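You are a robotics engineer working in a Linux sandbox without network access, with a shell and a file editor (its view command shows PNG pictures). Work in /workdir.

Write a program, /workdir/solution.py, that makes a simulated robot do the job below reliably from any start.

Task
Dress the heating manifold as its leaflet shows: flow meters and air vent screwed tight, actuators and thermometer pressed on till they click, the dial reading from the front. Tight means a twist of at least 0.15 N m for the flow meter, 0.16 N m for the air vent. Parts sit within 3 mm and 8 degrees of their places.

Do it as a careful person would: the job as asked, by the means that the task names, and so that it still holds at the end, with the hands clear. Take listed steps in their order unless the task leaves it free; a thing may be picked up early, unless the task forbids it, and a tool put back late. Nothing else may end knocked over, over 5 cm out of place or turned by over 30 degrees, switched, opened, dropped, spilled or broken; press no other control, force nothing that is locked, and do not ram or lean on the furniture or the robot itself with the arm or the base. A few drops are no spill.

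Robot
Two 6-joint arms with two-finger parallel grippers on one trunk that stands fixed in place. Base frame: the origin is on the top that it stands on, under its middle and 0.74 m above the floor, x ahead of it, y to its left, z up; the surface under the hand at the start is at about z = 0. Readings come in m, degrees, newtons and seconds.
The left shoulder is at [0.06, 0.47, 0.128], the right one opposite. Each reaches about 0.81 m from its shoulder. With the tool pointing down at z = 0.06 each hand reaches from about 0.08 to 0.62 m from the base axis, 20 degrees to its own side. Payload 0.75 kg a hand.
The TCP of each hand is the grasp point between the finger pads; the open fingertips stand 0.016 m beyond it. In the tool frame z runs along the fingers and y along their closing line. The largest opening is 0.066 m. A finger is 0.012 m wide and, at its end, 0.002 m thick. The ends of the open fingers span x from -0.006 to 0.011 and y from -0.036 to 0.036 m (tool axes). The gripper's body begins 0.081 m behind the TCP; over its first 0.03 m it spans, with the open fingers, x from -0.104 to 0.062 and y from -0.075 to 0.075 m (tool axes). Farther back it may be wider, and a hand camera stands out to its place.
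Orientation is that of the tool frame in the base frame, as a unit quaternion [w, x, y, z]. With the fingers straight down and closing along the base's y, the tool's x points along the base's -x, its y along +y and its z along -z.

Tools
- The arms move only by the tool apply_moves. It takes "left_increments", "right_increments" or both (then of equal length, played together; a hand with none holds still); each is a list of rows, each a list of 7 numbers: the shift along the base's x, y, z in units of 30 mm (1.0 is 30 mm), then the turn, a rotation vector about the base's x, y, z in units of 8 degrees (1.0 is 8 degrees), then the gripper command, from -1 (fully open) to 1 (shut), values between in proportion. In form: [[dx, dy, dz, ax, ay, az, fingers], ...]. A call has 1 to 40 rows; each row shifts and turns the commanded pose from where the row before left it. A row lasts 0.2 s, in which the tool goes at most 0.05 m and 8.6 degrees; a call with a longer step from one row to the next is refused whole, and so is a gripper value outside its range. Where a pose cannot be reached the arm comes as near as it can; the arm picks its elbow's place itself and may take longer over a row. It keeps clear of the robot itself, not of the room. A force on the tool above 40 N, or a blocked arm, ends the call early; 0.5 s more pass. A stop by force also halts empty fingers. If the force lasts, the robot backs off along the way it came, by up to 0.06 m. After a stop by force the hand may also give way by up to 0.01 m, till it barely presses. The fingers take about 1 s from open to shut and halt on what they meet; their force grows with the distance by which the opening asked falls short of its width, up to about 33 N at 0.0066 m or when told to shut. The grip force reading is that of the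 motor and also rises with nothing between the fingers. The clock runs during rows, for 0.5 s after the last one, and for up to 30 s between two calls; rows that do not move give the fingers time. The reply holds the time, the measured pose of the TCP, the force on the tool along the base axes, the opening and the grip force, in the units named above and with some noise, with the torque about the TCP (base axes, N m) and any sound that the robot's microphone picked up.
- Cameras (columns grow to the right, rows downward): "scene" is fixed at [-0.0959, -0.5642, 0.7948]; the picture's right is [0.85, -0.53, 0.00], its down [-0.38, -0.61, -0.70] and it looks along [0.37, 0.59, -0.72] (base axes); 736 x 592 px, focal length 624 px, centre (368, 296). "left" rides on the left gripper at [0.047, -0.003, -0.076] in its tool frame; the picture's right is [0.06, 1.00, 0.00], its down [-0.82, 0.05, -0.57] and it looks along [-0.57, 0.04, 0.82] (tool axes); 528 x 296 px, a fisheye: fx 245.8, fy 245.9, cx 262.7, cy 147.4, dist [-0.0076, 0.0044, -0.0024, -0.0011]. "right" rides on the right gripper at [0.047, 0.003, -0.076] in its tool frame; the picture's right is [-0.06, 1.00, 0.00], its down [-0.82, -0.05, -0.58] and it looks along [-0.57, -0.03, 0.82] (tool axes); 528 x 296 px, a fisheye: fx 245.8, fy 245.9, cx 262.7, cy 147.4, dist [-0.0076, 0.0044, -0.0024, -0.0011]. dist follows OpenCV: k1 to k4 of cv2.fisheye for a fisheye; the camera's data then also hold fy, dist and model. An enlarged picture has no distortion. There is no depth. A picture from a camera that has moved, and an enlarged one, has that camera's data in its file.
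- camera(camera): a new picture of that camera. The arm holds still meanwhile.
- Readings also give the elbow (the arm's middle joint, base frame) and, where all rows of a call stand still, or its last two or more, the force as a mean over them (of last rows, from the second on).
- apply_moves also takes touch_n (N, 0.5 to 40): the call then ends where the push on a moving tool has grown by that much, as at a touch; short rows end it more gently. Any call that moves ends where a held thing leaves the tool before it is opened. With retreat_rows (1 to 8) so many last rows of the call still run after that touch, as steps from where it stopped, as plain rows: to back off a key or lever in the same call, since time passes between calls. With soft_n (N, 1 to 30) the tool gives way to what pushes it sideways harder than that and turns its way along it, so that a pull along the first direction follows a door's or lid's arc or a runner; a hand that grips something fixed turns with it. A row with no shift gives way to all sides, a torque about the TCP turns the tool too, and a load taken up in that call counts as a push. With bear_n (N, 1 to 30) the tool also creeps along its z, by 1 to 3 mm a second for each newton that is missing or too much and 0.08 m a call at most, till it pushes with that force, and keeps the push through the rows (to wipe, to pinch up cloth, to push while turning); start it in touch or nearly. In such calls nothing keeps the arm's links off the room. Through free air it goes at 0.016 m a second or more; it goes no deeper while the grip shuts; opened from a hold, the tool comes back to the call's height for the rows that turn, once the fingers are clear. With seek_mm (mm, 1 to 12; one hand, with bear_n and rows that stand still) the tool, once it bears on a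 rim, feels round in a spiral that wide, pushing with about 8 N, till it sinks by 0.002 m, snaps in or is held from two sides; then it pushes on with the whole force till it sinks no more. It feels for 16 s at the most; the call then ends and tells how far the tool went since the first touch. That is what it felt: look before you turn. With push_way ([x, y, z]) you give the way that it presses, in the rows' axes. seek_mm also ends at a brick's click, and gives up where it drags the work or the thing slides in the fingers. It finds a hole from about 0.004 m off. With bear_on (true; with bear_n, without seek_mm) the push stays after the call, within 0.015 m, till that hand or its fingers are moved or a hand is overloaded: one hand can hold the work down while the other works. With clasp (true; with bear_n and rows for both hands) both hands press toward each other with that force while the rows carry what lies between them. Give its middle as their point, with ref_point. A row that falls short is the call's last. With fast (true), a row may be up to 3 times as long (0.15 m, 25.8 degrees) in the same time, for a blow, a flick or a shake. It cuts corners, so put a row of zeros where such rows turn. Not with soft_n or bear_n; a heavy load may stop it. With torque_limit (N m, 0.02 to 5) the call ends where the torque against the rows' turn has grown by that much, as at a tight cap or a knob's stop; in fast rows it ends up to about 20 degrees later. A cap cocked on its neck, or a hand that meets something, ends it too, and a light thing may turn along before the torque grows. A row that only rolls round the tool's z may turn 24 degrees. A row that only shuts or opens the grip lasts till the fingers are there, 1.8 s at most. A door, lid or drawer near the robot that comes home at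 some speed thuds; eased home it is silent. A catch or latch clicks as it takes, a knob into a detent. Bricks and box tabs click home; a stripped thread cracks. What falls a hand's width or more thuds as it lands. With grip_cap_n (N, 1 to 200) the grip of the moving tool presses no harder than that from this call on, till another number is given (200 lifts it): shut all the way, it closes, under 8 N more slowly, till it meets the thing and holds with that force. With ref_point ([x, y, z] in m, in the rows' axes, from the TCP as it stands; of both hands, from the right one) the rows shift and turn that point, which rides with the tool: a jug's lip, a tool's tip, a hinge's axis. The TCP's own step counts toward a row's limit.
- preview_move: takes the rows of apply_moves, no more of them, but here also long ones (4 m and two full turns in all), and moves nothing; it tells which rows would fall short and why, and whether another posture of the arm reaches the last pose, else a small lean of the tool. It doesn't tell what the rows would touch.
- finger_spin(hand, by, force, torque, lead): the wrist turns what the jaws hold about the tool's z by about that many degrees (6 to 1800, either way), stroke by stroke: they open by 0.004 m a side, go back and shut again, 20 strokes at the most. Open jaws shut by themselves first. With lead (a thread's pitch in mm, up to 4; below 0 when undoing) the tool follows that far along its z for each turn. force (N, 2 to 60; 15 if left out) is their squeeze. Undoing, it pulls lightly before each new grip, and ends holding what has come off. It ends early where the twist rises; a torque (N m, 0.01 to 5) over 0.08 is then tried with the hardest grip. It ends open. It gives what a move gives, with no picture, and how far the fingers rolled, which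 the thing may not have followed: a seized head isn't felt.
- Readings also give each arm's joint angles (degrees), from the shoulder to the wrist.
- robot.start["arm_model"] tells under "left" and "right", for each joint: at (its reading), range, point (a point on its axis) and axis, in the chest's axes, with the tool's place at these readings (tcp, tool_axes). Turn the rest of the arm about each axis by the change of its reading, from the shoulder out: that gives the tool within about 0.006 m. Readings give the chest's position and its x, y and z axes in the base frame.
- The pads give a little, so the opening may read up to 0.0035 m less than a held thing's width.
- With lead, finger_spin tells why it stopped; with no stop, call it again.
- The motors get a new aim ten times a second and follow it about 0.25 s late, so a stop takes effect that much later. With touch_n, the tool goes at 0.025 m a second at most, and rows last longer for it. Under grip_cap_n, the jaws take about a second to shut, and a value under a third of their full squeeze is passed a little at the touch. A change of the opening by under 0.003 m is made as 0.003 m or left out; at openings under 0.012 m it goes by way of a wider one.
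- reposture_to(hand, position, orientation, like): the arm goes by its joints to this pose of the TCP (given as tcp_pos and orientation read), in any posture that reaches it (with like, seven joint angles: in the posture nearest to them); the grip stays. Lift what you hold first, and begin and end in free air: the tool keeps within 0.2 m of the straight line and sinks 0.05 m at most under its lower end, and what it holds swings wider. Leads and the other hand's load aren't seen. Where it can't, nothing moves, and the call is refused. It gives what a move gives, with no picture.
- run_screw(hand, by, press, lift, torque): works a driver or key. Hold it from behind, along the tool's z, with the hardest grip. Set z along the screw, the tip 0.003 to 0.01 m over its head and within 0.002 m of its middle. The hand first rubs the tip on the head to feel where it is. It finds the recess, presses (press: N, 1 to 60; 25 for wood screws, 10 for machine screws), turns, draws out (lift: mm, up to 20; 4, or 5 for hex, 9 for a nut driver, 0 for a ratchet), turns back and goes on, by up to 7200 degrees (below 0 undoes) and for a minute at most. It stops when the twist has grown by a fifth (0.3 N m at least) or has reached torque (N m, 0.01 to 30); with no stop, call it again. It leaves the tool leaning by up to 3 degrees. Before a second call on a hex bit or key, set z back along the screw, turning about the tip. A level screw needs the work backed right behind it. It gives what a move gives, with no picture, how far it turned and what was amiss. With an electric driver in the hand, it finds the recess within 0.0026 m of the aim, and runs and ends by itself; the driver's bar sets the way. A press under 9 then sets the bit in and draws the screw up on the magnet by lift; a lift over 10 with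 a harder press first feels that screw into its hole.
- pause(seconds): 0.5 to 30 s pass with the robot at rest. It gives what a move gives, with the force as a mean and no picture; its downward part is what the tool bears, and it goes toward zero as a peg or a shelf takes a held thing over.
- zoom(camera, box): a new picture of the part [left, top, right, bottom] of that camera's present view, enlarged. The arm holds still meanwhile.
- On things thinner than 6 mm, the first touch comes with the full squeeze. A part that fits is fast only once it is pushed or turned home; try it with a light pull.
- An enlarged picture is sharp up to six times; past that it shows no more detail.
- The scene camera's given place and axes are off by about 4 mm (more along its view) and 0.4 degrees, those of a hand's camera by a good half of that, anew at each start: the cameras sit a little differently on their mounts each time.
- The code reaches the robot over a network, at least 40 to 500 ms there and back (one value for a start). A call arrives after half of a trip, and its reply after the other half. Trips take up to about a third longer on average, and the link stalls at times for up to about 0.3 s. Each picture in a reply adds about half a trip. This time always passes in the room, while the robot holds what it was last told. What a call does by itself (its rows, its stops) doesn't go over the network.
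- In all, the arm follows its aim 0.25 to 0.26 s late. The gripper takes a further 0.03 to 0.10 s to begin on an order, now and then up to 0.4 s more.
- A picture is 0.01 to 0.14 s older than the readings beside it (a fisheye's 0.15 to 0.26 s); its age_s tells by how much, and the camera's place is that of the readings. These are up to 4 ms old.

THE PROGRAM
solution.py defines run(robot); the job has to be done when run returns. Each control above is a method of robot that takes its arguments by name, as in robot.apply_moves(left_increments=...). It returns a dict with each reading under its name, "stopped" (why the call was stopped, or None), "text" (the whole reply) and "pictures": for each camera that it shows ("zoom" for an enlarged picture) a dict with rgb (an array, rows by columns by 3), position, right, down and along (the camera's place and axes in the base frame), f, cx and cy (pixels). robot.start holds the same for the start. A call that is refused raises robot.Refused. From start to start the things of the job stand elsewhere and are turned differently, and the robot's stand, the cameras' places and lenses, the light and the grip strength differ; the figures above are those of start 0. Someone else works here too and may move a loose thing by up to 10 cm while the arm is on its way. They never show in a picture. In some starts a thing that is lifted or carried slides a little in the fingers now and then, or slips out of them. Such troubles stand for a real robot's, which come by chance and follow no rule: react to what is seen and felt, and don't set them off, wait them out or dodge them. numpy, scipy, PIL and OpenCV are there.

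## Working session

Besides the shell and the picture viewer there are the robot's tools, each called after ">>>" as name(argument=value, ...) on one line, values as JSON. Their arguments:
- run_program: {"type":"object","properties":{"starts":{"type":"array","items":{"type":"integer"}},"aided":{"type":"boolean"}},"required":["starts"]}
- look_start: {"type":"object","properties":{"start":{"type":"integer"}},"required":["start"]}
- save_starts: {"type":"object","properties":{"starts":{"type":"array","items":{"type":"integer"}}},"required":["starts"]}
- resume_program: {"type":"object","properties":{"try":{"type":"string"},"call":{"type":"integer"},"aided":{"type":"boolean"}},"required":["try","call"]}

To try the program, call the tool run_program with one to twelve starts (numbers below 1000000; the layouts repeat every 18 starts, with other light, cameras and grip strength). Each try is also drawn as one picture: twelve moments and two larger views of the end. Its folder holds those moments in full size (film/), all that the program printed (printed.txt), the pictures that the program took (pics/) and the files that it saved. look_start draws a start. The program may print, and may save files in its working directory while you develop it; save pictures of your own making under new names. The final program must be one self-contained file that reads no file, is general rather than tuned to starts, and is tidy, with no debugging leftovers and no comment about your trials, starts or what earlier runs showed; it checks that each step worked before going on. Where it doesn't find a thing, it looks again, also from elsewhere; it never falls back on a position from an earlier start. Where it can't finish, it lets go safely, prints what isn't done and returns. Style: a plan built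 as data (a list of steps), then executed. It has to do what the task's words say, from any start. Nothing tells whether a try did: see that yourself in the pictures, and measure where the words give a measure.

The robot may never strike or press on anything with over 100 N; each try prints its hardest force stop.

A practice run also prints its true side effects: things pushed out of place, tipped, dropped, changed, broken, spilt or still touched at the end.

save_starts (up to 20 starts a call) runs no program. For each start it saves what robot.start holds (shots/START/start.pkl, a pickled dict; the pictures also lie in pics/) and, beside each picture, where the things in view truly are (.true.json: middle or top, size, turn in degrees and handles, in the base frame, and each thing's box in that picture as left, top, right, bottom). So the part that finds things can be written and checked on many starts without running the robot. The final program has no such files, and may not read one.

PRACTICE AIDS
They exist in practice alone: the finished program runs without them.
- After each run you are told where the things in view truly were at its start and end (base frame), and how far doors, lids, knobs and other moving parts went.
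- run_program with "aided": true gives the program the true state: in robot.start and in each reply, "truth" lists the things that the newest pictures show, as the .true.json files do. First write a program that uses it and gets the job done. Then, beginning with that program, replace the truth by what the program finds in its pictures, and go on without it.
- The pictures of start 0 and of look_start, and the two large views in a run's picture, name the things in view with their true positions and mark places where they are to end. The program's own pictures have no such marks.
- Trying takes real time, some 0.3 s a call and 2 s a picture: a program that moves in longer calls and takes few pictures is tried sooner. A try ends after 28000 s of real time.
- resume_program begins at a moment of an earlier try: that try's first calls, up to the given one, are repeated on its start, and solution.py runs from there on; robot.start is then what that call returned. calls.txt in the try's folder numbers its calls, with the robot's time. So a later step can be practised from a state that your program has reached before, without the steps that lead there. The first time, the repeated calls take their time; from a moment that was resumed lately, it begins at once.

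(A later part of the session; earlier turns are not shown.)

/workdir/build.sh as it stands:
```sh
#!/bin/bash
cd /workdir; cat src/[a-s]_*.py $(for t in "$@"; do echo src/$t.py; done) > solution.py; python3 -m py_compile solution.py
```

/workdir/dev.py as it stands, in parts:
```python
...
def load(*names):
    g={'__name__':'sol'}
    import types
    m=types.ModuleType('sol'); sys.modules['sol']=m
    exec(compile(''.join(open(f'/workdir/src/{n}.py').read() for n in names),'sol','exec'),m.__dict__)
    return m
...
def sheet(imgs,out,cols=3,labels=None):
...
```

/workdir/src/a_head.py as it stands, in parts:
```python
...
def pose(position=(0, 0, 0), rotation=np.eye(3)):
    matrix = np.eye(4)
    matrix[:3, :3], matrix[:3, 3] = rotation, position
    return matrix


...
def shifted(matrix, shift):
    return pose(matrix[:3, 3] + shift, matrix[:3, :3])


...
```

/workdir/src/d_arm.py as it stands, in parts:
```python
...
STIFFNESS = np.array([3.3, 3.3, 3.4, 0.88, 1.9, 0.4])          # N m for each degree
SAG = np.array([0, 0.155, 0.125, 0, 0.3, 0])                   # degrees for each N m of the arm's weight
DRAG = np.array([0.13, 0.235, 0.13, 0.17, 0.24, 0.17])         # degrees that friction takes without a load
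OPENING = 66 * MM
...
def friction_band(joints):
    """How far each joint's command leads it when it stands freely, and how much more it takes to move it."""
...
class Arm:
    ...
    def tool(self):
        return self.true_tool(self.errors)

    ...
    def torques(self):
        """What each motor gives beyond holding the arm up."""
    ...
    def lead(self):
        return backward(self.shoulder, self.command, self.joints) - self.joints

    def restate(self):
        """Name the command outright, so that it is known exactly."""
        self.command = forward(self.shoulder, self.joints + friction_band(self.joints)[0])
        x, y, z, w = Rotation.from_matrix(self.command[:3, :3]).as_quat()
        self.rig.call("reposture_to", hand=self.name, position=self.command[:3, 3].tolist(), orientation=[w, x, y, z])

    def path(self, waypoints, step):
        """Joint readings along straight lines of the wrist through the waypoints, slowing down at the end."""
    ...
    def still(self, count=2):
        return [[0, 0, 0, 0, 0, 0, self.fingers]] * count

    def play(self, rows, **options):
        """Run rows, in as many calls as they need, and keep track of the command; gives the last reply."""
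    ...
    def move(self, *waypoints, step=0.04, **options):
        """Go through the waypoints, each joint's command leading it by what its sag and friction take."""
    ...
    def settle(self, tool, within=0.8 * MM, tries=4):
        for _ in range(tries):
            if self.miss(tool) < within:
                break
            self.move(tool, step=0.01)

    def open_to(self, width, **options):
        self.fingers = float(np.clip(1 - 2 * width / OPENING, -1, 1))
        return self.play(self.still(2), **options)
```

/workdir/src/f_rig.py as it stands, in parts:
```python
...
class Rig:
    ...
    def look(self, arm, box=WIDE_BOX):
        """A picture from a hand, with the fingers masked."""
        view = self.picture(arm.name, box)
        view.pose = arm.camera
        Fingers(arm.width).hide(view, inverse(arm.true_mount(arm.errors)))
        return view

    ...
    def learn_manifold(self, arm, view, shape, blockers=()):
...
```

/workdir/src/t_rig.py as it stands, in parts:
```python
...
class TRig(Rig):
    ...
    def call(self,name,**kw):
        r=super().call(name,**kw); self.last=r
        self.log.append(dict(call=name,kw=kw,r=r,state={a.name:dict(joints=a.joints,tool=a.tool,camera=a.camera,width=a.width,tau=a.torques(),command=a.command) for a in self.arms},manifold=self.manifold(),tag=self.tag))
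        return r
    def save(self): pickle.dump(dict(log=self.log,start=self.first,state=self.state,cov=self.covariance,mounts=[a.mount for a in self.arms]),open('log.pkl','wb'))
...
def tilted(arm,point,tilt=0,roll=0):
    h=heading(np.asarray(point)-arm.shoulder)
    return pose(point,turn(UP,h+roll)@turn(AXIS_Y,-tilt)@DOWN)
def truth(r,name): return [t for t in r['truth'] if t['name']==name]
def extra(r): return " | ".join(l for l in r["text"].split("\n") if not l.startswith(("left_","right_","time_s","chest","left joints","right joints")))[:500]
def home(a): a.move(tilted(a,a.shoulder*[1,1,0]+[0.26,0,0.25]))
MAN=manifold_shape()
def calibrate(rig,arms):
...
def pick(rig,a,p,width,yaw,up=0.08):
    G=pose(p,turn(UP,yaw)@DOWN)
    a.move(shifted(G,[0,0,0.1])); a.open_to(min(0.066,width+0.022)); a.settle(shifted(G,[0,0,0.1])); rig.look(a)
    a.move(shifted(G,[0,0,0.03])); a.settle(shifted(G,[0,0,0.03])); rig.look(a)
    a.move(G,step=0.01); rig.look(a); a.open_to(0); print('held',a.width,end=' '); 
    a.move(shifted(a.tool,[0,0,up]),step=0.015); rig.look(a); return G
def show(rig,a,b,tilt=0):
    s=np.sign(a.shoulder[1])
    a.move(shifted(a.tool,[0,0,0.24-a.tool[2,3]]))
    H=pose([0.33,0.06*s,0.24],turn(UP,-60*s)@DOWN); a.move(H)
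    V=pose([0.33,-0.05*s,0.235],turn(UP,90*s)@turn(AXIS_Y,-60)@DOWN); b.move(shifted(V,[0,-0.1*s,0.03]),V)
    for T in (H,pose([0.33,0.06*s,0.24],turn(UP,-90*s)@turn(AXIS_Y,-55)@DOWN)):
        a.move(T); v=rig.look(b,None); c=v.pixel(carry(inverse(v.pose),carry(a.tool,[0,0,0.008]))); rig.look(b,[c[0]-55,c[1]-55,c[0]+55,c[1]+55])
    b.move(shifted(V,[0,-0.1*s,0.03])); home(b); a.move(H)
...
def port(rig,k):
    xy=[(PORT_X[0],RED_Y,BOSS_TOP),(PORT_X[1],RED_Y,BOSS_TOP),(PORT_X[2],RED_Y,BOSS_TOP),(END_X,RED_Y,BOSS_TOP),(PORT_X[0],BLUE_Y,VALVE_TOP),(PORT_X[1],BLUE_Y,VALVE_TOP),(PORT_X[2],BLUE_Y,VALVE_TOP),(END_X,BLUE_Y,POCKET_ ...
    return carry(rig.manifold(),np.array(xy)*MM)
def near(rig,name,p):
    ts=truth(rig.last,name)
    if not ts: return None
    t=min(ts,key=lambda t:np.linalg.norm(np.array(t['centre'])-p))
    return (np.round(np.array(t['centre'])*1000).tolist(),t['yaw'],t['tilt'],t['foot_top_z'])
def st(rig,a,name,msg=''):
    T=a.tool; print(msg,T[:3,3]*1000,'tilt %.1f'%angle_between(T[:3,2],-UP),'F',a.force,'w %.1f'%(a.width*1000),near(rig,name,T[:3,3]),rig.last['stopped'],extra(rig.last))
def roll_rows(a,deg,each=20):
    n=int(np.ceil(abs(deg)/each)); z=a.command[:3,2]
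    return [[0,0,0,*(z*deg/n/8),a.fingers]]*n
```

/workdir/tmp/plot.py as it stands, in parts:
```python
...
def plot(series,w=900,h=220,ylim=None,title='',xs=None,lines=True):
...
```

>>> run_program(starts=[5], aided=true)

```text
start 5: the program ran to its end; ended at 336 s after 198 calls; force stops 0; side effects: none; picture: runs/017_start5/film.png
truly, at the start (base frame, m): heating manifold middle [0.322, -0.111, 0.061], turned -90.0 degrees; adapter ring middle [0.293, 0.303, 0.017], turned -169.0 degrees; adapter ring middle [0.232, 0.307, 0.017], turned 95.0 degrees; adapter ring middle [0.197, 0.09, 0.017], turned -43.0 degrees; actuator middle [0.37, 0.242, 0.03], turned 85.0 degrees; actuator middle [0.385, 0.168, 0.036], turned -90.0 degrees; actuator middle [0.384, 0.093, 0.036], turned -90.0 degrees; flow meter middle [0.391, -0.337, 0.049], turned -90.0 degrees; flow meter middle [0.39, -0.397, 0.049], turned -90.0 degrees; flow meter middle [0.39, -0.457, 0.049], turned -90.0 degrees; air vent middle [0.28, -0.346, 0.046], turned -90.0 degrees; dial thermometer middle [0.28, -0.436, 0.03], turned -90.0 degrees; manifold kit board middle [0.342, -0.111, 0.017], turned -90.0 degrees; manifold leaflet middle [0.643, -0.094, 0.133], turned -84.0 degrees
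truly, at the end (base frame, m): heating manifold middle [0.322, -0.111, 0.061], turned -90.0 degrees; adapter ring middle [0.293, 0.303, 0.017], turned -169.0 degrees; adapter ring middle [0.232, 0.307, 0.017], turned 95.0 degrees; adapter ring middle [0.197, 0.09, 0.017], turned -43.0 degrees; actuator middle [0.37, 0.242, 0.03], turned 85.0 degrees; actuator middle [0.385, 0.168, 0.036], turned -90.0 degrees; actuator middle [0.384, 0.093, 0.036], turned -90.0 degrees; flow meter middle [0.391, -0.337, 0.049], turned -90.0 degrees; flow meter middle [0.39, -0.397, 0.049], turned -90.0 degrees; flow meter middle [0.39, -0.457, 0.049], turned -90.0 degrees; air vent middle [0.28, -0.346, 0.046], turned -90.0 degrees; dial thermometer middle [0.28, -0.436, 0.03], turned -90.0 degrees; wax tin middle [0.23, 0.535, 0.01], turned -90.0 degrees; yellow carton middle [0.265, 0.615, 0.009], turned -84.0 degrees; brown mailer right lid wing middle [0.276, 0.696, 0.002], turned to 0.0 degrees (shut 90.0, open 0.0); brown mailer right back ear middle [0.189, 0.685, 0.002], turned to 0.0 degrees (shut 90.0, open 0.0)
truly, parts that move: brown mailer right lid wing turns from 90 (shut) to 0 (open) degrees: 0 at the start, 0 to 0 on the way, 0 at the end; brown mailer right back ear turns from 90 (shut) to 0 (open) degrees: 0 at the start, 0 to 0 on the way, 0 at the end
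```

```bash
cd /workdir; cat > tmp/an5.py <<'E'
import sys; sys.path[:0]=['/workdir','/workdir/tmp']
from dev import *
D=pickle.load(open(sorted(glob.glob('runs/*/D.pkl'))[-1],'rb'))
for reach in (0.33,0.45,0.54,0.62):
  for tag in ('up','down40','s1','s3','down10','down3'):
    d=[x for x in D if x[1]==reach and x[2]==tag]
    e=np.array([x[3] for x in d]); m=np.array([x[4] for x in d]); w=np.array([x[5] for x in d])
    print(reach,tag.ljust(7),'mean',e.mean(0).round(1),'sd',e.std(0).round(1),'short',(m*w).mean(0),'sd',m.std(0))
E
python3 tmp/an5.py
```

```text
0.33 up      mean [-0.1  0.4 -0.4] sd [0.4 0.4 0.4] short [-0.    0.02  0.06 -0.08 -0.05 -0.01] sd [0.07 0.05 0.1  0.15 0.19 0.14]
0.33 down40  mean [0.4 0.1 0. ] sd [0.4 0.3 0.6] short [ 0.02 -0.04  0.05 -0.01 -0.03  0.05] sd [0.06 0.12 0.1  0.04 0.13 0.1 ]
0.33 s1      mean [-0.   0.  -0.3] sd [0.6 0.4 0.7] short [ 0.01  0.02 -0.01 -0.02 -0.15 -0.08] sd [0.07 0.08 0.13 0.07 0.22 0.17]
0.33 s3      mean [-0.3  0.1 -0.2] sd [0.4 0.1 0.3] short [-0.    0.05  0.05 -0.02  0.01  0.  ] sd [0.06 0.07 0.09 0.09 0.1  0.08]
0.33 down10  mean [ 0.2 -0.   0. ] sd [0.5 0.4 0.2] short [ 0.05  0.09 -0.1   0.02 -0.2   0.07] sd [0.07 0.11 0.11 0.08 0.06 0.08]
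0.33 down3   mean [ 0.1 -0.1 -0.1] sd [0.7 0.3 0.4] short [ 0.05  0.09 -0.13  0.01 -0.21  0.04] sd [0.06 0.11 0.14 0.1  0.08 0.08]
0.45 up      mean [-0.5  0.2  1. ] sd [0.3 0.7 1.8] short [ 0.   -0.06 -0.03  0.   -0.12 -0.03] sd [0.11 0.14 0.27 0.14 0.2  0.14]
0.45 down40  mean [0.1 0.2 0.3] sd [0.2 0.5 1.1] short [-0.    0.06 -0.02 -0.08 -0.07 -0.  ] sd [0.09 0.14 0.12 0.13 0.12 0.07]
0.45 s1      mean [-0.2 -0.2  0.1] sd [0.5 0.7 0.6] short [ 0.07 -0.04 -0.08 -0.04 -0.15  0.04] sd [0.07 0.08 0.16 0.09 0.17 0.07]
0.45 s3      mean [-0.4  0.   0.7] sd [0.3 0.4 0.5] short [ 0.03  0.05  0.01  0.   -0.07  0.03] sd [0.04 0.08 0.09 0.01 0.1  0.08]
0.45 down10  mean [ 0.1 -0.   0.3] sd [0.5 0.4 0.8] short [ 0.03  0.11 -0.11  0.   -0.17  0.06] sd [0.05 0.12 0.33 0.   0.26 0.07]
0.45 down3   mean [ 0.1 -0.   0.5] sd [0.6 0.4 0.5] short [ 0.02  0.1  -0.03 -0.03 -0.14  0.06] sd [0.05 0.06 0.15 0.1  0.14 0.07]
0.54 up      mean [-0.7  0.1  0.8] sd [0.5 0.6 0.5] short [ 0.    0.22  0.25 -0.06  0.03 -0.04] sd [0.06 0.43 0.84 0.1  0.55 0.1 ]
0.54 down40  mean [-0.3 -0.   0.8] sd [0.3 0.4 0.6] short [-0.01 -0.28 -0.35 -0.02 -0.24 -0.02] sd [0.04 0.11 0.31 0.08 0.26 0.09]
0.54 s1      mean [-0.3 -0.3  0.9] sd [0.5 0.6 0.7] short [ 0.01  0.25  0.27 -0.07  0.03  0.02] sd [0.05 0.19 0.45 0.11 0.42 0.09]
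0.54 s3      mean [-0.7 -0.1  0.8] sd [0.2 0.3 0.5] short [-0.    0.17  0.14 -0.02  0.1   0.01] sd [0.04 0.14 0.23 0.04 0.21 0.11]
0.54 down10  mean [-0.5 -0.2 -1. ] sd [0.4 0.2 2.3] short [ 0.    0.03 -0.21  0.02 -0.06  0.01] sd [0.04 0.07 0.47 0.07 0.39 0.19]
0.54 down3   mean [-0.6 -0.2 -0.7] sd [0.6 0.3 2.2] short [-0.01  0.05 -0.3  -0.04 -0.2   0.04] sd [0.04 0.08 0.47 0.12 0.37 0.14]
0.62 up      mean [-0.3  0.2  2.3] sd [0.5 0.4 2.6] short [-0.04 -0.1  -0.04 -0.1  -0.14 -0.07] sd [0.04 0.19 0.24 0.2  0.18 0.16]
0.62 down40  mean [-0.3 -0.3  1.2] sd [0.6 0.5 0.7] short [-0.02 -0.25 -0.27  0.   -0.24 -0.04] sd [0.07 0.22 0.49 0.09 0.38 0.16]
0.62 s1      mean [-0.8 -0.3  1.2] sd [0.8 0.5 0.5] short [ 0.02  0.21  0.14 -0.11 -0.13  0.01] sd [0.06 0.08 0.18 0.19 0.26 0.09]
0.62 s3      mean [ 0.1 -0.2 -0.6] sd [0.9 0.6 1.6] short [ 0.04  0.03 -0.52 -0.05 -0.3   0.07] sd [0.05 0.21 0.6  0.15 0.39 0.14]
0.62 down10  mean [-0.  -0.5 -0.6] sd [0.6 0.6 1.8] short [ 0.03  0.04 -0.1   0.01 -0.1   0.04] sd [0.06 0.09 0.4  0.09 0.24 0.11]
0.62 down3   mean [-0.2 -0.2 -0.8] sd [0.4 0.5 1.4] short [ 0.01 -0.   -0.25 -0.11 -0.16 -0.14] sd [0.04 0.11 0.33 0.18 0.27 0.22]
```

```bash
cd /workdir; sed -i 's/0.17, 0.24, 0.17\])/0.15, 0.17, 0.17])/' src/d_arm.py; cat > src/t11.py <<'E'
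def run(robot):
    rig=TRig(robot); a,b=rig.right,rig.left; D=[]
    try:
        calibrate(rig,[a])
        for name,k,z,w,pk in (('flow meter',0,0.036,0.026,2),('air vent',0,0.045,0.034,3)):
            t=truth(robot.start,name)[k]; rig.tag=name
            G=pick(rig,a,[*t['centre'][:2],0.014+z],w,90); st(rig,a,name,'picked')
            P=port(rig,pk)
            H=tilted(a,P+[0,0,z+0.03],0,155)
            a.move(shifted(a.tool,[0,0,0.09]),shifted(H,[0,0,0.04]),H); a.settle(H); print(rig.learn_manifold(a,rig.look(a),MAN).support); st(rig,a,name,'hover')
            H=shifted(H,[0,0,-0.025]); a.move(H,step=0.01); a.settle(H); rig.look(a); st(rig,a,name,'low')
            H=shifted(H,[0,0,-0.014]); a.move(H,step=0.004); st(rig,a,name,'down'); j0=a.joints[5]; tot=0
            for s in range(2):
              while a.joints[5]<160:
                j=a.joints[5]; mz=np.mean([d[3] for d in D[-2:]]) if D else 0
                r=a.play(roll_rows(a,10 if tot<200 else 4)+a.still(2)); tot+=a.joints[5]-j
                ms=[a.moment@a.reading[:3,2]]
                for _ in range(3): rig.call('pause',seconds=0.5); ms.append(a.moment@a.reading[:3,2])
                D.append((name,tot,a.lead()[5],np.mean(ms),near(rig,name,a.tool[:3,3]),a.tool[:3,3],a.force,extra(r)))
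                if extra(r): print(tot,extra(r))
              if s==0: a.open_to(w+0.008); a.play(roll_rows(a,-100)+a.still()); a.open_to(0)
            st(rig,a,name,'end'); a.open_to(w+0.014); a.move(shifted(a.tool,[0,0,0.09])); rig.look(a); st(rig,a,name,'left')
    finally: rig.save(); pickle.dump(D,open('D.pkl','wb'))
E
./build.sh t_rig t11
```

```text
(no output)
```

>>> run_program(starts=[12], aided=true)

```text
start 12: the program ran to its end; ended at 792 s after 655 calls; force stops 0; side effects: none; picture: runs/018_start12/film.png
truly, at the start (base frame, m): heating manifold middle [0.325, -0.005, 0.061], turned -90.0 degrees; adapter ring middle [0.146, 0.065, 0.008], turned 144.0 degrees; adapter ring middle [0.216, 0.421, 0.015], turned 7.0 degrees; adapter ring middle [0.182, 0.256, 0.013], turned 152.0 degrees; actuator middle [0.386, 0.374, 0.03], turned -134.0 degrees; actuator middle [0.385, 0.275, 0.036], turned -90.0 degrees; actuator middle [0.385, 0.2, 0.036], turned -90.0 degrees; flow meter middle [0.395, -0.23, 0.049], turned -90.0 degrees; flow meter middle [0.395, -0.29, 0.049], turned -90.0 degrees; flow meter middle [0.395, -0.35, 0.049], turned -90.0 degrees; air vent middle [0.285, -0.24, 0.046], turned -90.0 degrees; dial thermometer middle [0.285, -0.33, 0.03], turned -90.0 degrees; manifold kit board middle [0.345, -0.005, 0.017], turned -90.0 degrees; manifold leaflet middle [0.642, 0.059, 0.133], turned -97.0 degrees
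truly, at the end (base frame, m): heating manifold middle [0.324, -0.006, 0.061], turned -90.0 degrees; adapter ring middle [0.146, 0.065, 0.008], turned 144.0 degrees; adapter ring middle [0.215, 0.423, 0.014], turned 7.0 degrees; adapter ring middle [0.18, 0.256, 0.013], turned 150.0 degrees; actuator middle [0.382, 0.371, 0.03], turned -153.0 degrees; actuator middle [0.384, 0.274, 0.036], turned -90.0 degrees; actuator middle [0.384, 0.199, 0.036], turned -90.0 degrees; flow meter middle [0.374, -0.061, 0.128], turned -30.0 degrees; flow meter middle [0.394, -0.291, 0.049], turned -90.0 degrees; flow meter middle [0.394, -0.351, 0.049], turned -90.0 degrees; air vent middle [0.373, -0.124, 0.127], turned -34.0 degrees; dial thermometer middle [0.284, -0.331, 0.03], turned -90.0 degrees; manifold kit board middle [0.344, -0.006, 0.017], turned -90.0 degrees; wax tin middle [0.23, 0.635, 0.01], turned -90.0 degrees; manifold leaflet middle [0.642, 0.059, 0.133], turned -97.0 degrees; yellow carton middle [0.265, 0.715, 0.009], turned -84.0 degrees
truly, parts that move: brown mailer right inner wall turns from 90 (shut) to 0 (open) degrees: 0 at the start, 0 to 0 on the way, 0 at the end; brown mailer right lid wing turns from 90 (shut) to 0 (open) degrees: 0 at the start, 0 to 0 on the way, 0 at the end
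right [100.   84.9  80.   86.4] [-0.9 -0.2 -0.2  2.7 -0.5 -0.2] [-1.1 -2.4  0.1  2.9 -4.3  0.4]
held 0.0245 picked [ 395.2 -231.2  130.7] tilt 0.4 F [ 2.   1.2 -6.3] w 24.5 ([394.0, -231.0, 129.0], -90.0, 0, [0.094, 0.164]) None 1.30 times; it has an f, cx and cy of its own
0.7789046653144016
hover [374.9 -59.8 167.5] tilt 0.2 F [14.8 21.   3.7] w 24.5 ([374.0, -60.0, 167.0], 27.0, 0, [0.133, 0.202]) None 1.30 times; it has an f, cx and cy of its own
low [374.9 -59.7 143.2] tilt 0.1 F [-2.3 -3.4  2. ] w 24.5 ([374.0, -60.0, 143.0], 27.0, 0, [0.108, 0.178]) None 1.30 times; it has an f, cx and cy of its own
down [376.1 -60.  130.4] tilt 0.2 F [3.3 3.9 8. ] w 24.5 ([375.0, -60.0, 130.0], 27.0, 0, [0.096, 0.165]) None 
end [375.4 -60.2 125.9] tilt 0.2 F [-0.2 -1.1  2.3] w 24.3 ([375.0, -60.0, 128.0], -30.0, 0, [0.094, 0.163]) None 
left [373.6 -61.2 215.1] tilt 0.8 F [ -9.9 -13.4  -6.9] w 40.3 ([375.0, -60.0, 128.0], -30.0, 0, [0.094, 0.163]) None 1.30 times; it has an f, cx and cy of its own
held 0.033 picked [ 283.9 -241.3  137.3] tilt 0.4 F [ 1.7  1.9 -8. ] w 33.0 ([283.0, -241.0, 125.0], -90.0, 0, [0.093, 0.157]) None 1.30 times; it has an f, cx and cy of its own
0.6426858513189448
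hover [ 375.4 -123.9  177.1] tilt 0.3 F [ 9.4 11.7  1.4] w 33.0 ([375.0, -124.0, 165.0], 23.0, 1, [0.133, 0.198]) None 1.30 times; it has an f, cx and cy of its own
low [ 375.4 -124.2  152.3] tilt 0.1 F [ 0.9  0.8 -4. ] w 33.0 ([375.0, -124.0, 141.0], 23.0, 1, [0.108, 0.173]) None 1.30 times; it has an f, cx and cy of its own
down [ 375.1 -123.2  140.7] tilt 0.1 F [2.4 2.6 8.7] w 33.0 ([374.0, -123.0, 129.0], 23.0, 0, [0.097, 0.161]) None 
end [ 374.5 -122.8  135. ] tilt 0.3 F [0.3 0.5 1.3] w 32.6 ([373.0, -124.0, 127.0], -34.0, 0, [0.095, 0.159]) None 
left [ 373.5 -124.3  225.7] tilt 0.7 F [-10.8 -12.1  -5.9] w 47.7 ([373.0, -124.0, 127.0], -34.0, 0, [0.095, 0.159]) None 1.30 times; it has an f, cx and cy of its own
```

```bash
cd /workdir; cat > tmp/an6.py <<'E'
import sys; sys.path[:0]=['/workdir','/workdir/tmp']
from dev import *; from plot import plot
D=pickle.load(open(sorted(glob.glob('runs/*/D.pkl'))[-1],'rb')); ims=[]
for n in sorted(set(d[0] for d in D)):
    d=[x for x in D if x[0]==n]; x=np.array([e[1] for e in d]); yaw=-np.unwrap([e[4][1] for e in d],period=360)
    ims+=[plot([[-e[3] for e in d],[e[2]*0.1 for e in d]],1300,260,title=n+' mz, lead*.1',xs=x),plot([yaw-yaw[0]-x+x[0],[(e[4][3][0]-0.095)*1000 for e in d]],1300,160,title='slip, foot',xs=x)]
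sheet(ims,'tmp/a.png',1)
E
python3 tmp/an6.py
```

```text
(no output)
```

View /workdir/tmp/a.png

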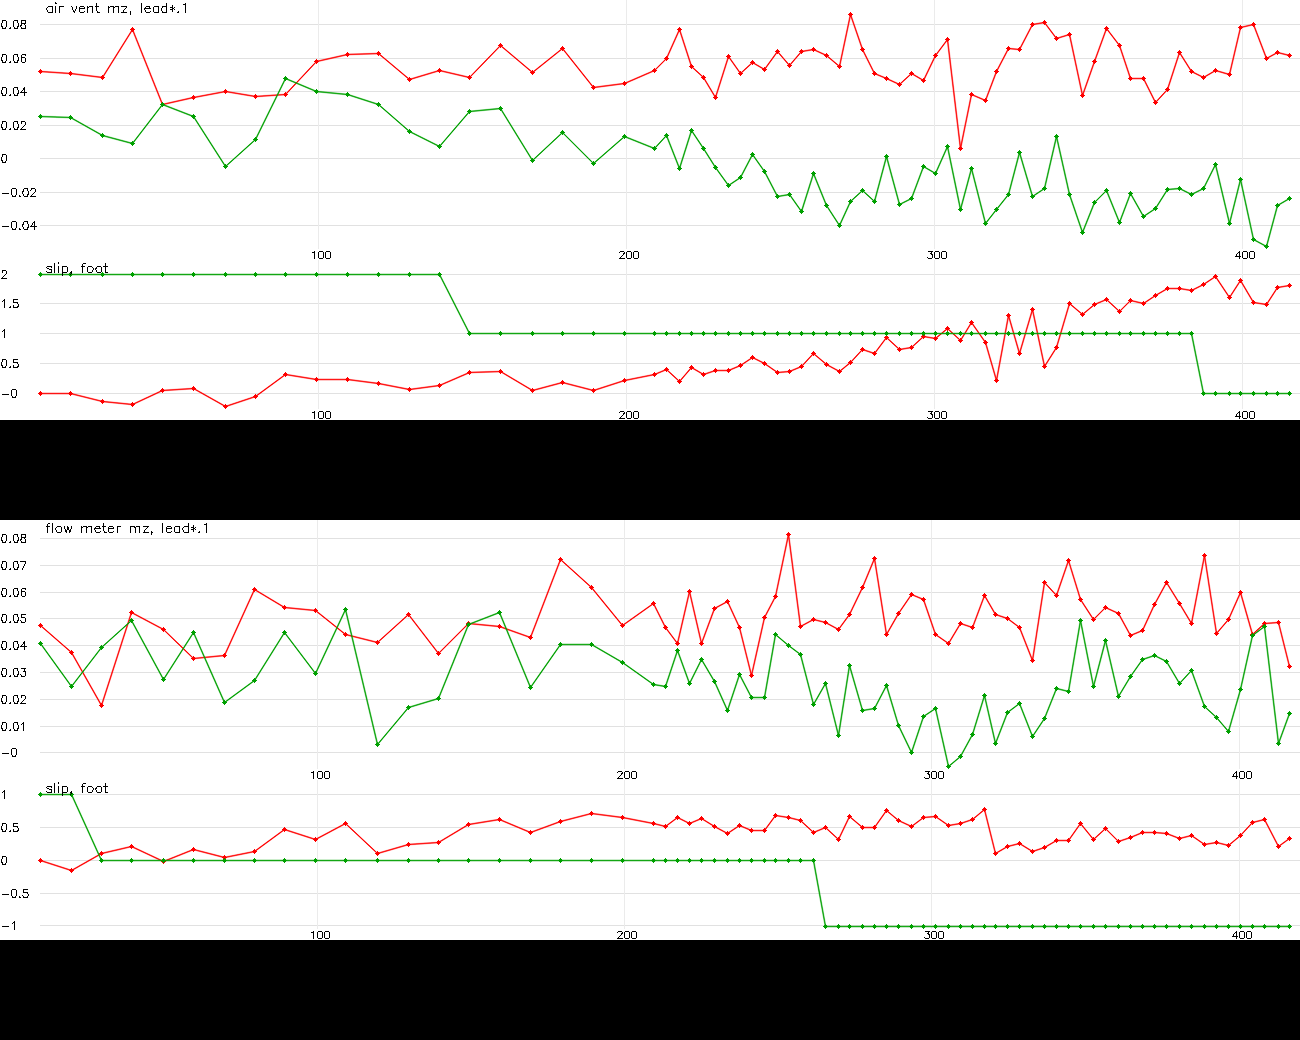

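```bash
cd /workdir
cat > src/t12.py <<'E'
def run(robot):
    rig=TRig(robot,'018_start12',651); a,b=rig.right,rig.left; D=[]
    try:
        for name,k,z,w,pk in (('air vent',0,0.045,0.034,3),('flow meter',0,0.036,0.026,2)):
            rig.tag=name; tot=0; P=port(rig,pk); fine=0
            if pk==2:
                H=tilted(a,P+[0,0,z-0.008],0,0); a.move(shifted(H,[0,0,0.08])); a.open_to(w+0.014); a.move(shifted(H,[0,0,0.01])); a.settle(shifted(H,[0,0,0.01])); a.move(H)
            rig.look(a)
            for s in range(6):
              a.open_to(w+0.008); a.play(roll_rows(a,-155-a.joints[5])+a.still()); a.open_to(0)
              while a.joints[5]<150 and fine<45:
                j=a.joints[5]; r=a.play(roll_rows(a,3 if fine else 12)+a.still(2)); tot+=a.joints[5]-j
                ms=[a.moment@a.reading[:3,2]]
                if fine:
                  for _ in range(2): rig.call('pause',seconds=0.5); ms.append(a.moment@a.reading[:3,2])
                if fine or np.mean(ms)<-0.14: fine+=1
                D.append((name,tot,a.lead()[5],np.mean(ms),near(rig,name,a.tool[:3,3]),a.tool[:3,3],a.force,extra(r)))
                if extra(r): print(tot,extra(r))
              if fine>=45: break
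            st(rig,a,name,'end'); a.open_to(w+0.014); a.move(shifted(a.tool,[0,0,0.09])); rig.look(a); st(rig,a,name,'left')
    finally: rig.save(); pickle.dump(D,open('D.pkl','wb'))
E
./build.sh t_rig t12
```

```text
(no output)
```

>>> resume_program(try="018_start12", call=652, aided=true)

```text
start 12: the program ran to its end; ended at 1336 s after 440 calls; force stops 0; side effects: none; picture: runs/019_start12/film.png
truly, at the start (base frame, m): heating manifold middle [0.325, -0.005, 0.061], turned -90.0 degrees; adapter ring middle [0.146, 0.065, 0.008], turned 144.0 degrees; adapter ring middle [0.216, 0.421, 0.015], turned 7.0 degrees; adapter ring middle [0.182, 0.256, 0.013], turned 152.0 degrees; actuator middle [0.386, 0.374, 0.03], turned -134.0 degrees; actuator middle [0.385, 0.275, 0.036], turned -90.0 degrees; actuator middle [0.385, 0.2, 0.036], turned -90.0 degrees; flow meter middle [0.395, -0.23, 0.049], turned -90.0 degrees; flow meter middle [0.395, -0.29, 0.049], turned -90.0 degrees; flow meter middle [0.395, -0.35, 0.049], turned -90.0 degrees; air vent middle [0.285, -0.24, 0.046], turned -90.0 degrees; dial thermometer middle [0.285, -0.33, 0.03], turned -90.0 degrees; manifold kit board middle [0.345, -0.005, 0.017], turned -90.0 degrees; manifold leaflet middle [0.642, 0.059, 0.133], turned -97.0 degrees
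truly, at the end (base frame, m): heating manifold middle [0.323, -0.006, 0.061], turned -91.0 degrees; adapter ring middle [0.146, 0.065, 0.008], turned 144.0 degrees; adapter ring middle [0.215, 0.425, 0.013], turned 7.0 degrees; adapter ring middle [0.179, 0.256, 0.012], turned 149.0 degrees; actuator middle [0.382, 0.371, 0.03], turned -153.0 degrees; actuator middle [0.384, 0.274, 0.036], turned -90.0 degrees; actuator middle [0.384, 0.199, 0.036], turned -90.0 degrees; flow meter middle [0.373, -0.062, 0.126], turned 26.0 degrees; flow meter middle [0.393, -0.291, 0.049], turned -90.0 degrees; flow meter middle [0.393, -0.351, 0.049], turned -90.0 degrees; air vent middle [0.372, -0.125, 0.123], turned 22.0 degrees; dial thermometer middle [0.283, -0.331, 0.03], turned -90.0 degrees; manifold kit board middle [0.344, -0.006, 0.017], turned -90.0 degrees; wax tin middle [0.23, 0.635, 0.01], turned -90.0 degrees; manifold leaflet middle [0.642, 0.059, 0.133], turned -97.0 degrees; yellow carton middle [0.265, 0.715, 0.009], turned -84.0 degrees
truly, parts that move: brown mailer right inner wall turns from 90 (shut) to 0 (open) degrees: 0 at the start, 0 to 0 on the way, 0 at the end; brown mailer right lid wing turns from 90 (shut) to 0 (open) degrees: 0 at the start, 0 to 0 on the way, 0 at the end
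end [ 373.2 -124.8  131.5] tilt 0.6 F [-1.4 -2.9  0.1] w 33.0 ([372.0, -125.0, 123.0], 22.0, 0, [0.091, 0.155]) None 
left [ 372.7 -125.4  221.5] tilt 0.3 F [ -9.9 -11.5  -6.2] w 47.8 ([372.0, -125.0, 123.0], 22.0, 0, [0.091, 0.155]) None 1.30 times; it has an f, cx and cy of its own
end [374.3 -60.2 126. ] tilt 0.2 F [7.5 9.2 5.7] w 24.3 ([373.0, -62.0, 126.0], 26.0, 0, [0.091, 0.16]) None 
left [372.4 -61.5 217.2] tilt 0.8 F [-13.  -17.3  -8.5] w 40.3 ([373.0, -62.0, 126.0], 26.0, 0, [0.091, 0.16]) None 1.30 times; it has an f, cx and cy of its own
```

```bash
cd /workdir; python3 tmp/an6.py
```

```text
(no output)
```

View /workdir/tmp/a.png

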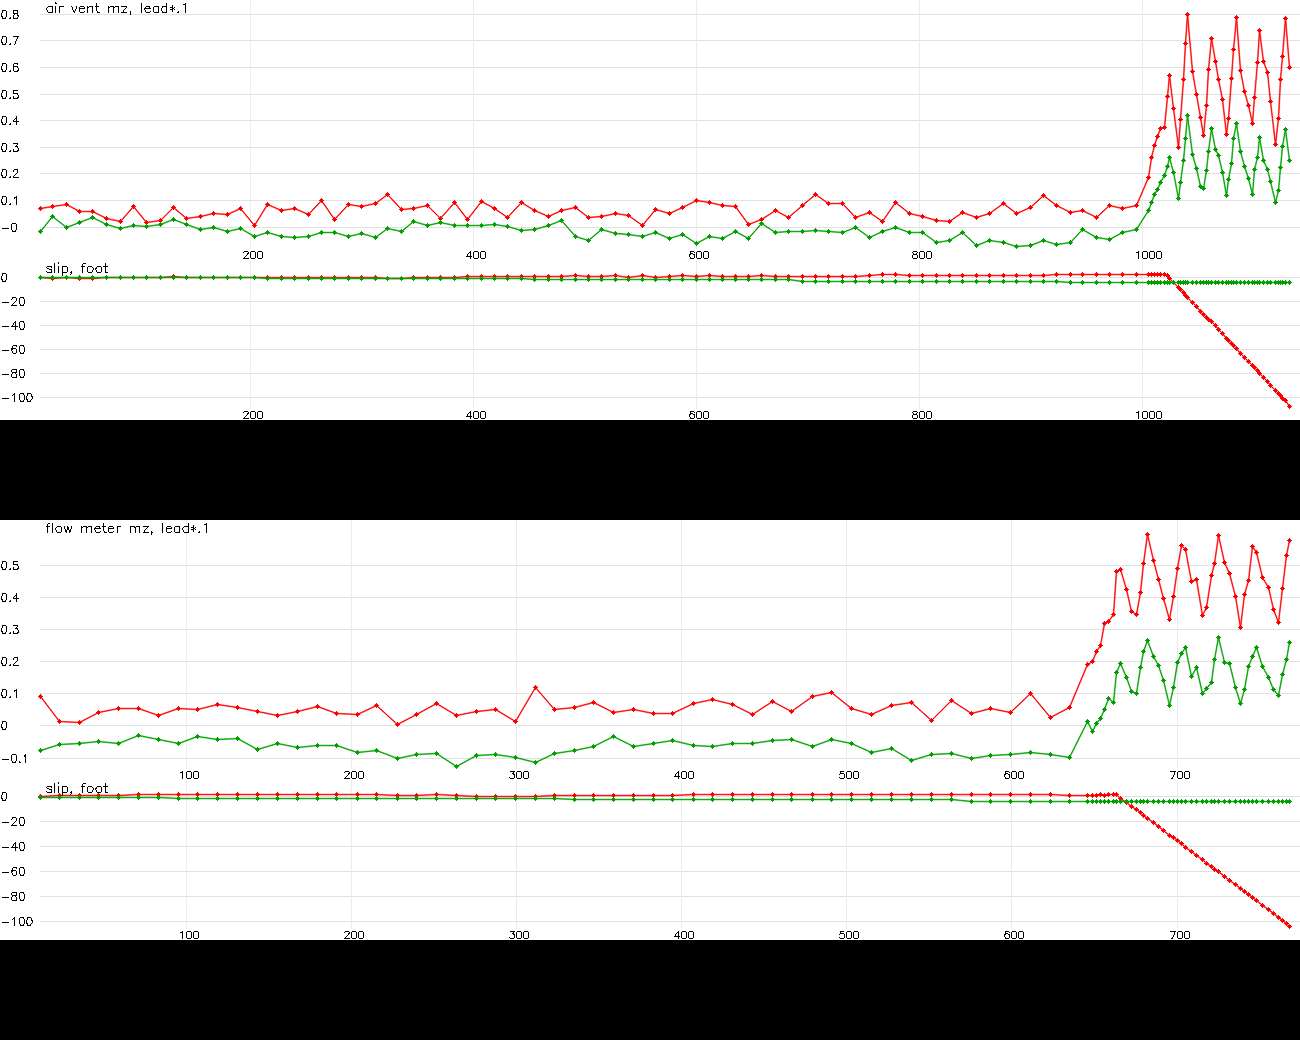

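```bash
cd /workdir
cat > src/t13.py <<'E'
def run(robot):
    rig=TRig(robot); a,b=rig.left,rig.right; D=[]
    try:
        calibrate(rig,rig.arms)
        def top(name,k): return sorted(truth(robot.start,name),key=lambda t:-t['centre'][0])[k]
        for arm,oth,name,t,z,w,pk,yaw,roll,depth in ((a,b,'adapter ring',top('adapter ring',0),0.019,0.038,4,0,-20,0.02),(a,b,'actuator',top('actuator',1),0.042,0.042,4,0,-20,0.03),(b,a,'dial thermometer',top('dial thermometer',0),0.037,0.041,7,90,None,0.04)):
            rig.tag=name
            G=pick(rig,arm,[*t['centre'][:2],t['foot_top_z'][0]+z],w,yaw); st(rig,arm,name,'picked')
            if name=='adapter ring': show(rig,arm,oth)
            P=port(rig,pk); print(P*1000)
            H=tilted(arm,P+[0,0,z+0.035],0,roll) if roll is not None else pose(P+[0,0,z+0.035],G[:3,:3])
            arm.move(shifted(arm.tool,[0,0,0.22-arm.tool[2,3]]),shifted(H,[0,0,0.04]),H); arm.settle(H); print(rig.learn_manifold(arm,rig.look(arm),MAN).support); st(rig,arm,name,'hover')
            H=shifted(H,[0,0,-0.028]); arm.move(H,step=0.01); arm.settle(H); rig.look(arm); st(rig,arm,name,'low')
            for k in range(4,int(depth*1000)+1,4):
                arm.move(shifted(H,[0,0,-k/1000]),step=0.004); st(rig,arm,name,f'down{k}')
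            rig.look(arm)
            if name!='adapter ring':
              for f in (10,20,30):
                r=arm.play(arm.still(10),bear_n=f); st(rig,arm,name,f'bear{f}'); print('   lead est',arm.torques()/STIFFNESS+friction_band(arm.joints)[0])
                if 'click' in r['text']: break
              arm.restate()
            arm.open_to(w+0.014); arm.move(shifted(arm.tool,[0,0,0.05])); rig.look(arm); st(rig,arm,name,'left'); arm.move(shifted(arm.tool,[0,0,0.05])); home(arm)
    finally: rig.save()
E
sed -i 's/^def extra(r).*/def extra(r): return " | ".join(l for l in r["text"].split("\\n") if not l.startswith(("left_","right_","time_s","chest","left joints","right joints")) and "cx and cy" not in l)[:500]/' src/t_rig.py; ./build.sh t_rig t13
```

```text
(no output)
```

>>> run_program(starts=[8], aided=true)

```text
start 8: the program ran to its end; ended at 231 s after 147 calls; force stops 0; side effects: none; picture: runs/020_start8/film.png
truly, at the start (base frame, m): heating manifold middle [0.32, -0.017, 0.061], turned -91.0 degrees; adapter ring middle [0.265, 0.383, 0.017], turned -124.0 degrees; adapter ring middle [0.218, 0.186, 0.017], turned 10.0 degrees; adapter ring middle [0.205, 0.278, 0.017], turned 152.0 degrees; actuator middle [0.385, 0.337, 0.036], turned -91.0 degrees; actuator middle [0.384, 0.262, 0.036], turned -91.0 degrees; actuator middle [0.383, 0.187, 0.036], turned -91.0 degrees; flow meter middle [0.387, -0.243, 0.049], turned -91.0 degrees; flow meter middle [0.386, -0.303, 0.049], turned -91.0 degrees; flow meter middle [0.386, -0.363, 0.049], turned -91.0 degrees; air vent middle [0.277, -0.251, 0.046], turned -91.0 degrees; dial thermometer middle [0.276, -0.341, 0.03], turned -91.0 degrees; manifold kit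 board middle [0.34, -0.017, 0.017], turned -91.0 degrees; manifold leaflet middle [0.655, -0.042, 0.133], turned -96.0 degrees
truly, at the end (base frame, m): heating manifold middle [0.32, -0.017, 0.061], turned -91.0 degrees; adapter ring middle [0.276, 0.049, 0.1], turned 153.0 degrees; adapter ring middle [0.218, 0.186, 0.017], turned 10.0 degrees; adapter ring middle [0.205, 0.278, 0.017], turned 152.0 degrees; actuator middle [0.385, 0.337, 0.036], turned -91.0 degrees; actuator middle [0.288, 0.287, 0.036], turned -84.0 degrees; actuator middle [0.383, 0.187, 0.036], turned -91.0 degrees; flow meter middle [0.387, -0.243, 0.049], turned -91.0 degrees; flow meter middle [0.387, -0.303, 0.049], turned -91.0 degrees; flow meter middle [0.386, -0.363, 0.049], turned -91.0 degrees; air vent middle [0.277, -0.251, 0.046], turned -91.0 degrees; dial thermometer middle [0.274, -0.134, 0.109], turned -92.0 degrees; wax tin middle [0.23, 0.635, 0.01], turned -90.0 degrees; yellow carton middle [0.265, 0.715, 0.009], turned -84.0 degrees; brown mailer right inner wall middle [0.103, 0.709, 0.002], turned to 0.0 degrees (shut 90.0, open 0.0); brown mailer right lid wing middle [0.276, 0.796, 0.002], turned to 0.0 degrees (shut 90.0, open 0.0)
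truly, parts that move: brown mailer right inner wall turns from 90 (shut) to 0 (open) degrees: 0 at the start, 0 to 0 on the way, 0 at the end; brown mailer right lid wing turns from 90 (shut) to 0 (open) degrees: 0 at the start, 0 to 0 on the way, 0 at the end; brown mailer right wall top turns from 90 (shut) to 0 (open) degrees: 0 at the start, 0 to 0 on the way, 0 at the end
lt 4.0 F [-2.2  4.6 33.2] w 0.0 ([383.0, 187.0, 36.0], -91.0, 0, [0.009, 0.063]) None 
   lead est [-0.   3.6  2.1 -0.1 -0.4  0. ]
left [281.8  44.7 174.2] tilt 4.2 F [ 0.3 -2.3 -6.3] w 55.9 ([383.0, 187.0, 36.0], -91.0, 0, [0.009, 0.063]) None 
held 0.0395 picked [ 275.8 -341.5  128.9] tilt 0.1 F [ 1.4  1.3 -7.8] w 39.5 ([278.0, -342.0, 110.0], -91.0, 0, [0.093, 0.127]) None 
[ 273.2 -134.4  112. ]
0.697508896797153
hover [ 273.  -134.2  184.3] tilt 0.2 F [ 7.9 11.8  3.1] w 39.5 ([274.0, -135.0, 166.0], -91.0, 0, [0.149, 0.183]) None 
low [ 273.4 -134.5  155.5] tilt 0.1 F [ 4.5  7.5 -3.4] w 39.5 ([274.0, -136.0, 137.0], -91.0, 0, [0.12, 0.154]) None 
down4 [ 273.3 -135.8  152. ] tilt 0.3 F [-0.3  1.3  4.9] w 39.5 ([274.0, -137.0, 133.0], -91.0, 0, [0.116, 0.151]) None 
down8 [ 273.6 -134.3  148. ] tilt 0.2 F [0.1 0.  4.3] w 39.5 ([274.0, -136.0, 129.0], -91.0, 0, [0.112, 0.147]) None 
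down12 [ 274.2 -133.9  146.3] tilt 0.1 F [ 6.2 10.6  1.4] w 39.5 ([275.0, -135.0, 128.0], -91.0, 0, [0.111, 0.145]) None 
down16 [ 272.7 -133.5  141.4] tilt 0.1 F [1.2 1.1 6.8] w 39.5 ([274.0, -135.0, 123.0], -91.0, 0, [0.106, 0.14]) None 
down20 [ 272.6 -133.5  137.8] tilt 0.3 F [-0.2  0.3  6.7] w 39.5 ([274.0, -135.0, 119.0], -91.0, 0, [0.102, 0.137]) None 
down24 [ 272.7 -133.7  135. ] tilt 0.2 F [-1.2  1.3  6.3] w 39.5 ([274.0, -135.0, 116.0], -91.0, 0, [0.099, 0.133]) None 
down28 [ 272.6 -133.7  132.4] tilt 0.5 F [-2.4 -3.1 10. ] w 39.5 ([274.0, -135.0, 114.0], -91.0, 0, [0.097, 0.131]) None 
down32 [ 272.6 -133.8  128.4] tilt 0.3 F [-1.   0.2 10. ] w 39.5 ([274.0, -135.0, 110.0], -91.0, 0, [0.093, 0.127]) None heard: snap
down36 [ 272.6 -133.5  127.5] tilt 0.4 F [ 0.6  1.5 17.1] w 39.5 ([274.0, -135.0, 109.0], -91.0, 0, [0.092, 0.126]) None 
down40 [ 272.5 -133.4  127.4] tilt 1.0 F [-0.9  0.2 22.3] w 39.5 ([274.0, -134.0, 109.0], -91.0, 0, [0.092, 0.126]) None 
bear10 [ 272.5 -133.4  127.5] tilt 0.9 F [-3.6 -7.1  8.9] w 39.5 ([274.0, -134.0, 109.0], -91.0, 0, [0.092, 0.126]) None 
   lead est [ 0.1  0.8  0.2 -0.1  0.2 -0.1]
bear20 [ 272.7 -133.1  126. ] tilt 1.2 F [-3.8 -4.  24.3] w 39.5 ([274.0, -134.0, 109.0], -91.0, 0, [0.092, 0.126]) None 
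   lead est [-0.1  2.1  1.3 -0.2 -0.3 -0.1]
bear30 [ 272.5 -129.5  106.9] tilt 1.8 F [-1.8 -0.3 23.2] w 35.7 ([274.0, -134.0, 109.0], -92.0, 0, [0.092, 0.126]) None 
   lead est [-0.2  1.8  1.3  0.  -0.3  0.1]
left [ 273.2 -128.4  156.3] tilt 1.9 F [ 0.6  1.4 -7.9] w 54.7 ([274.0, -134.0, 109.0], -92.0, 0, [0.092, 0.126]) None
```

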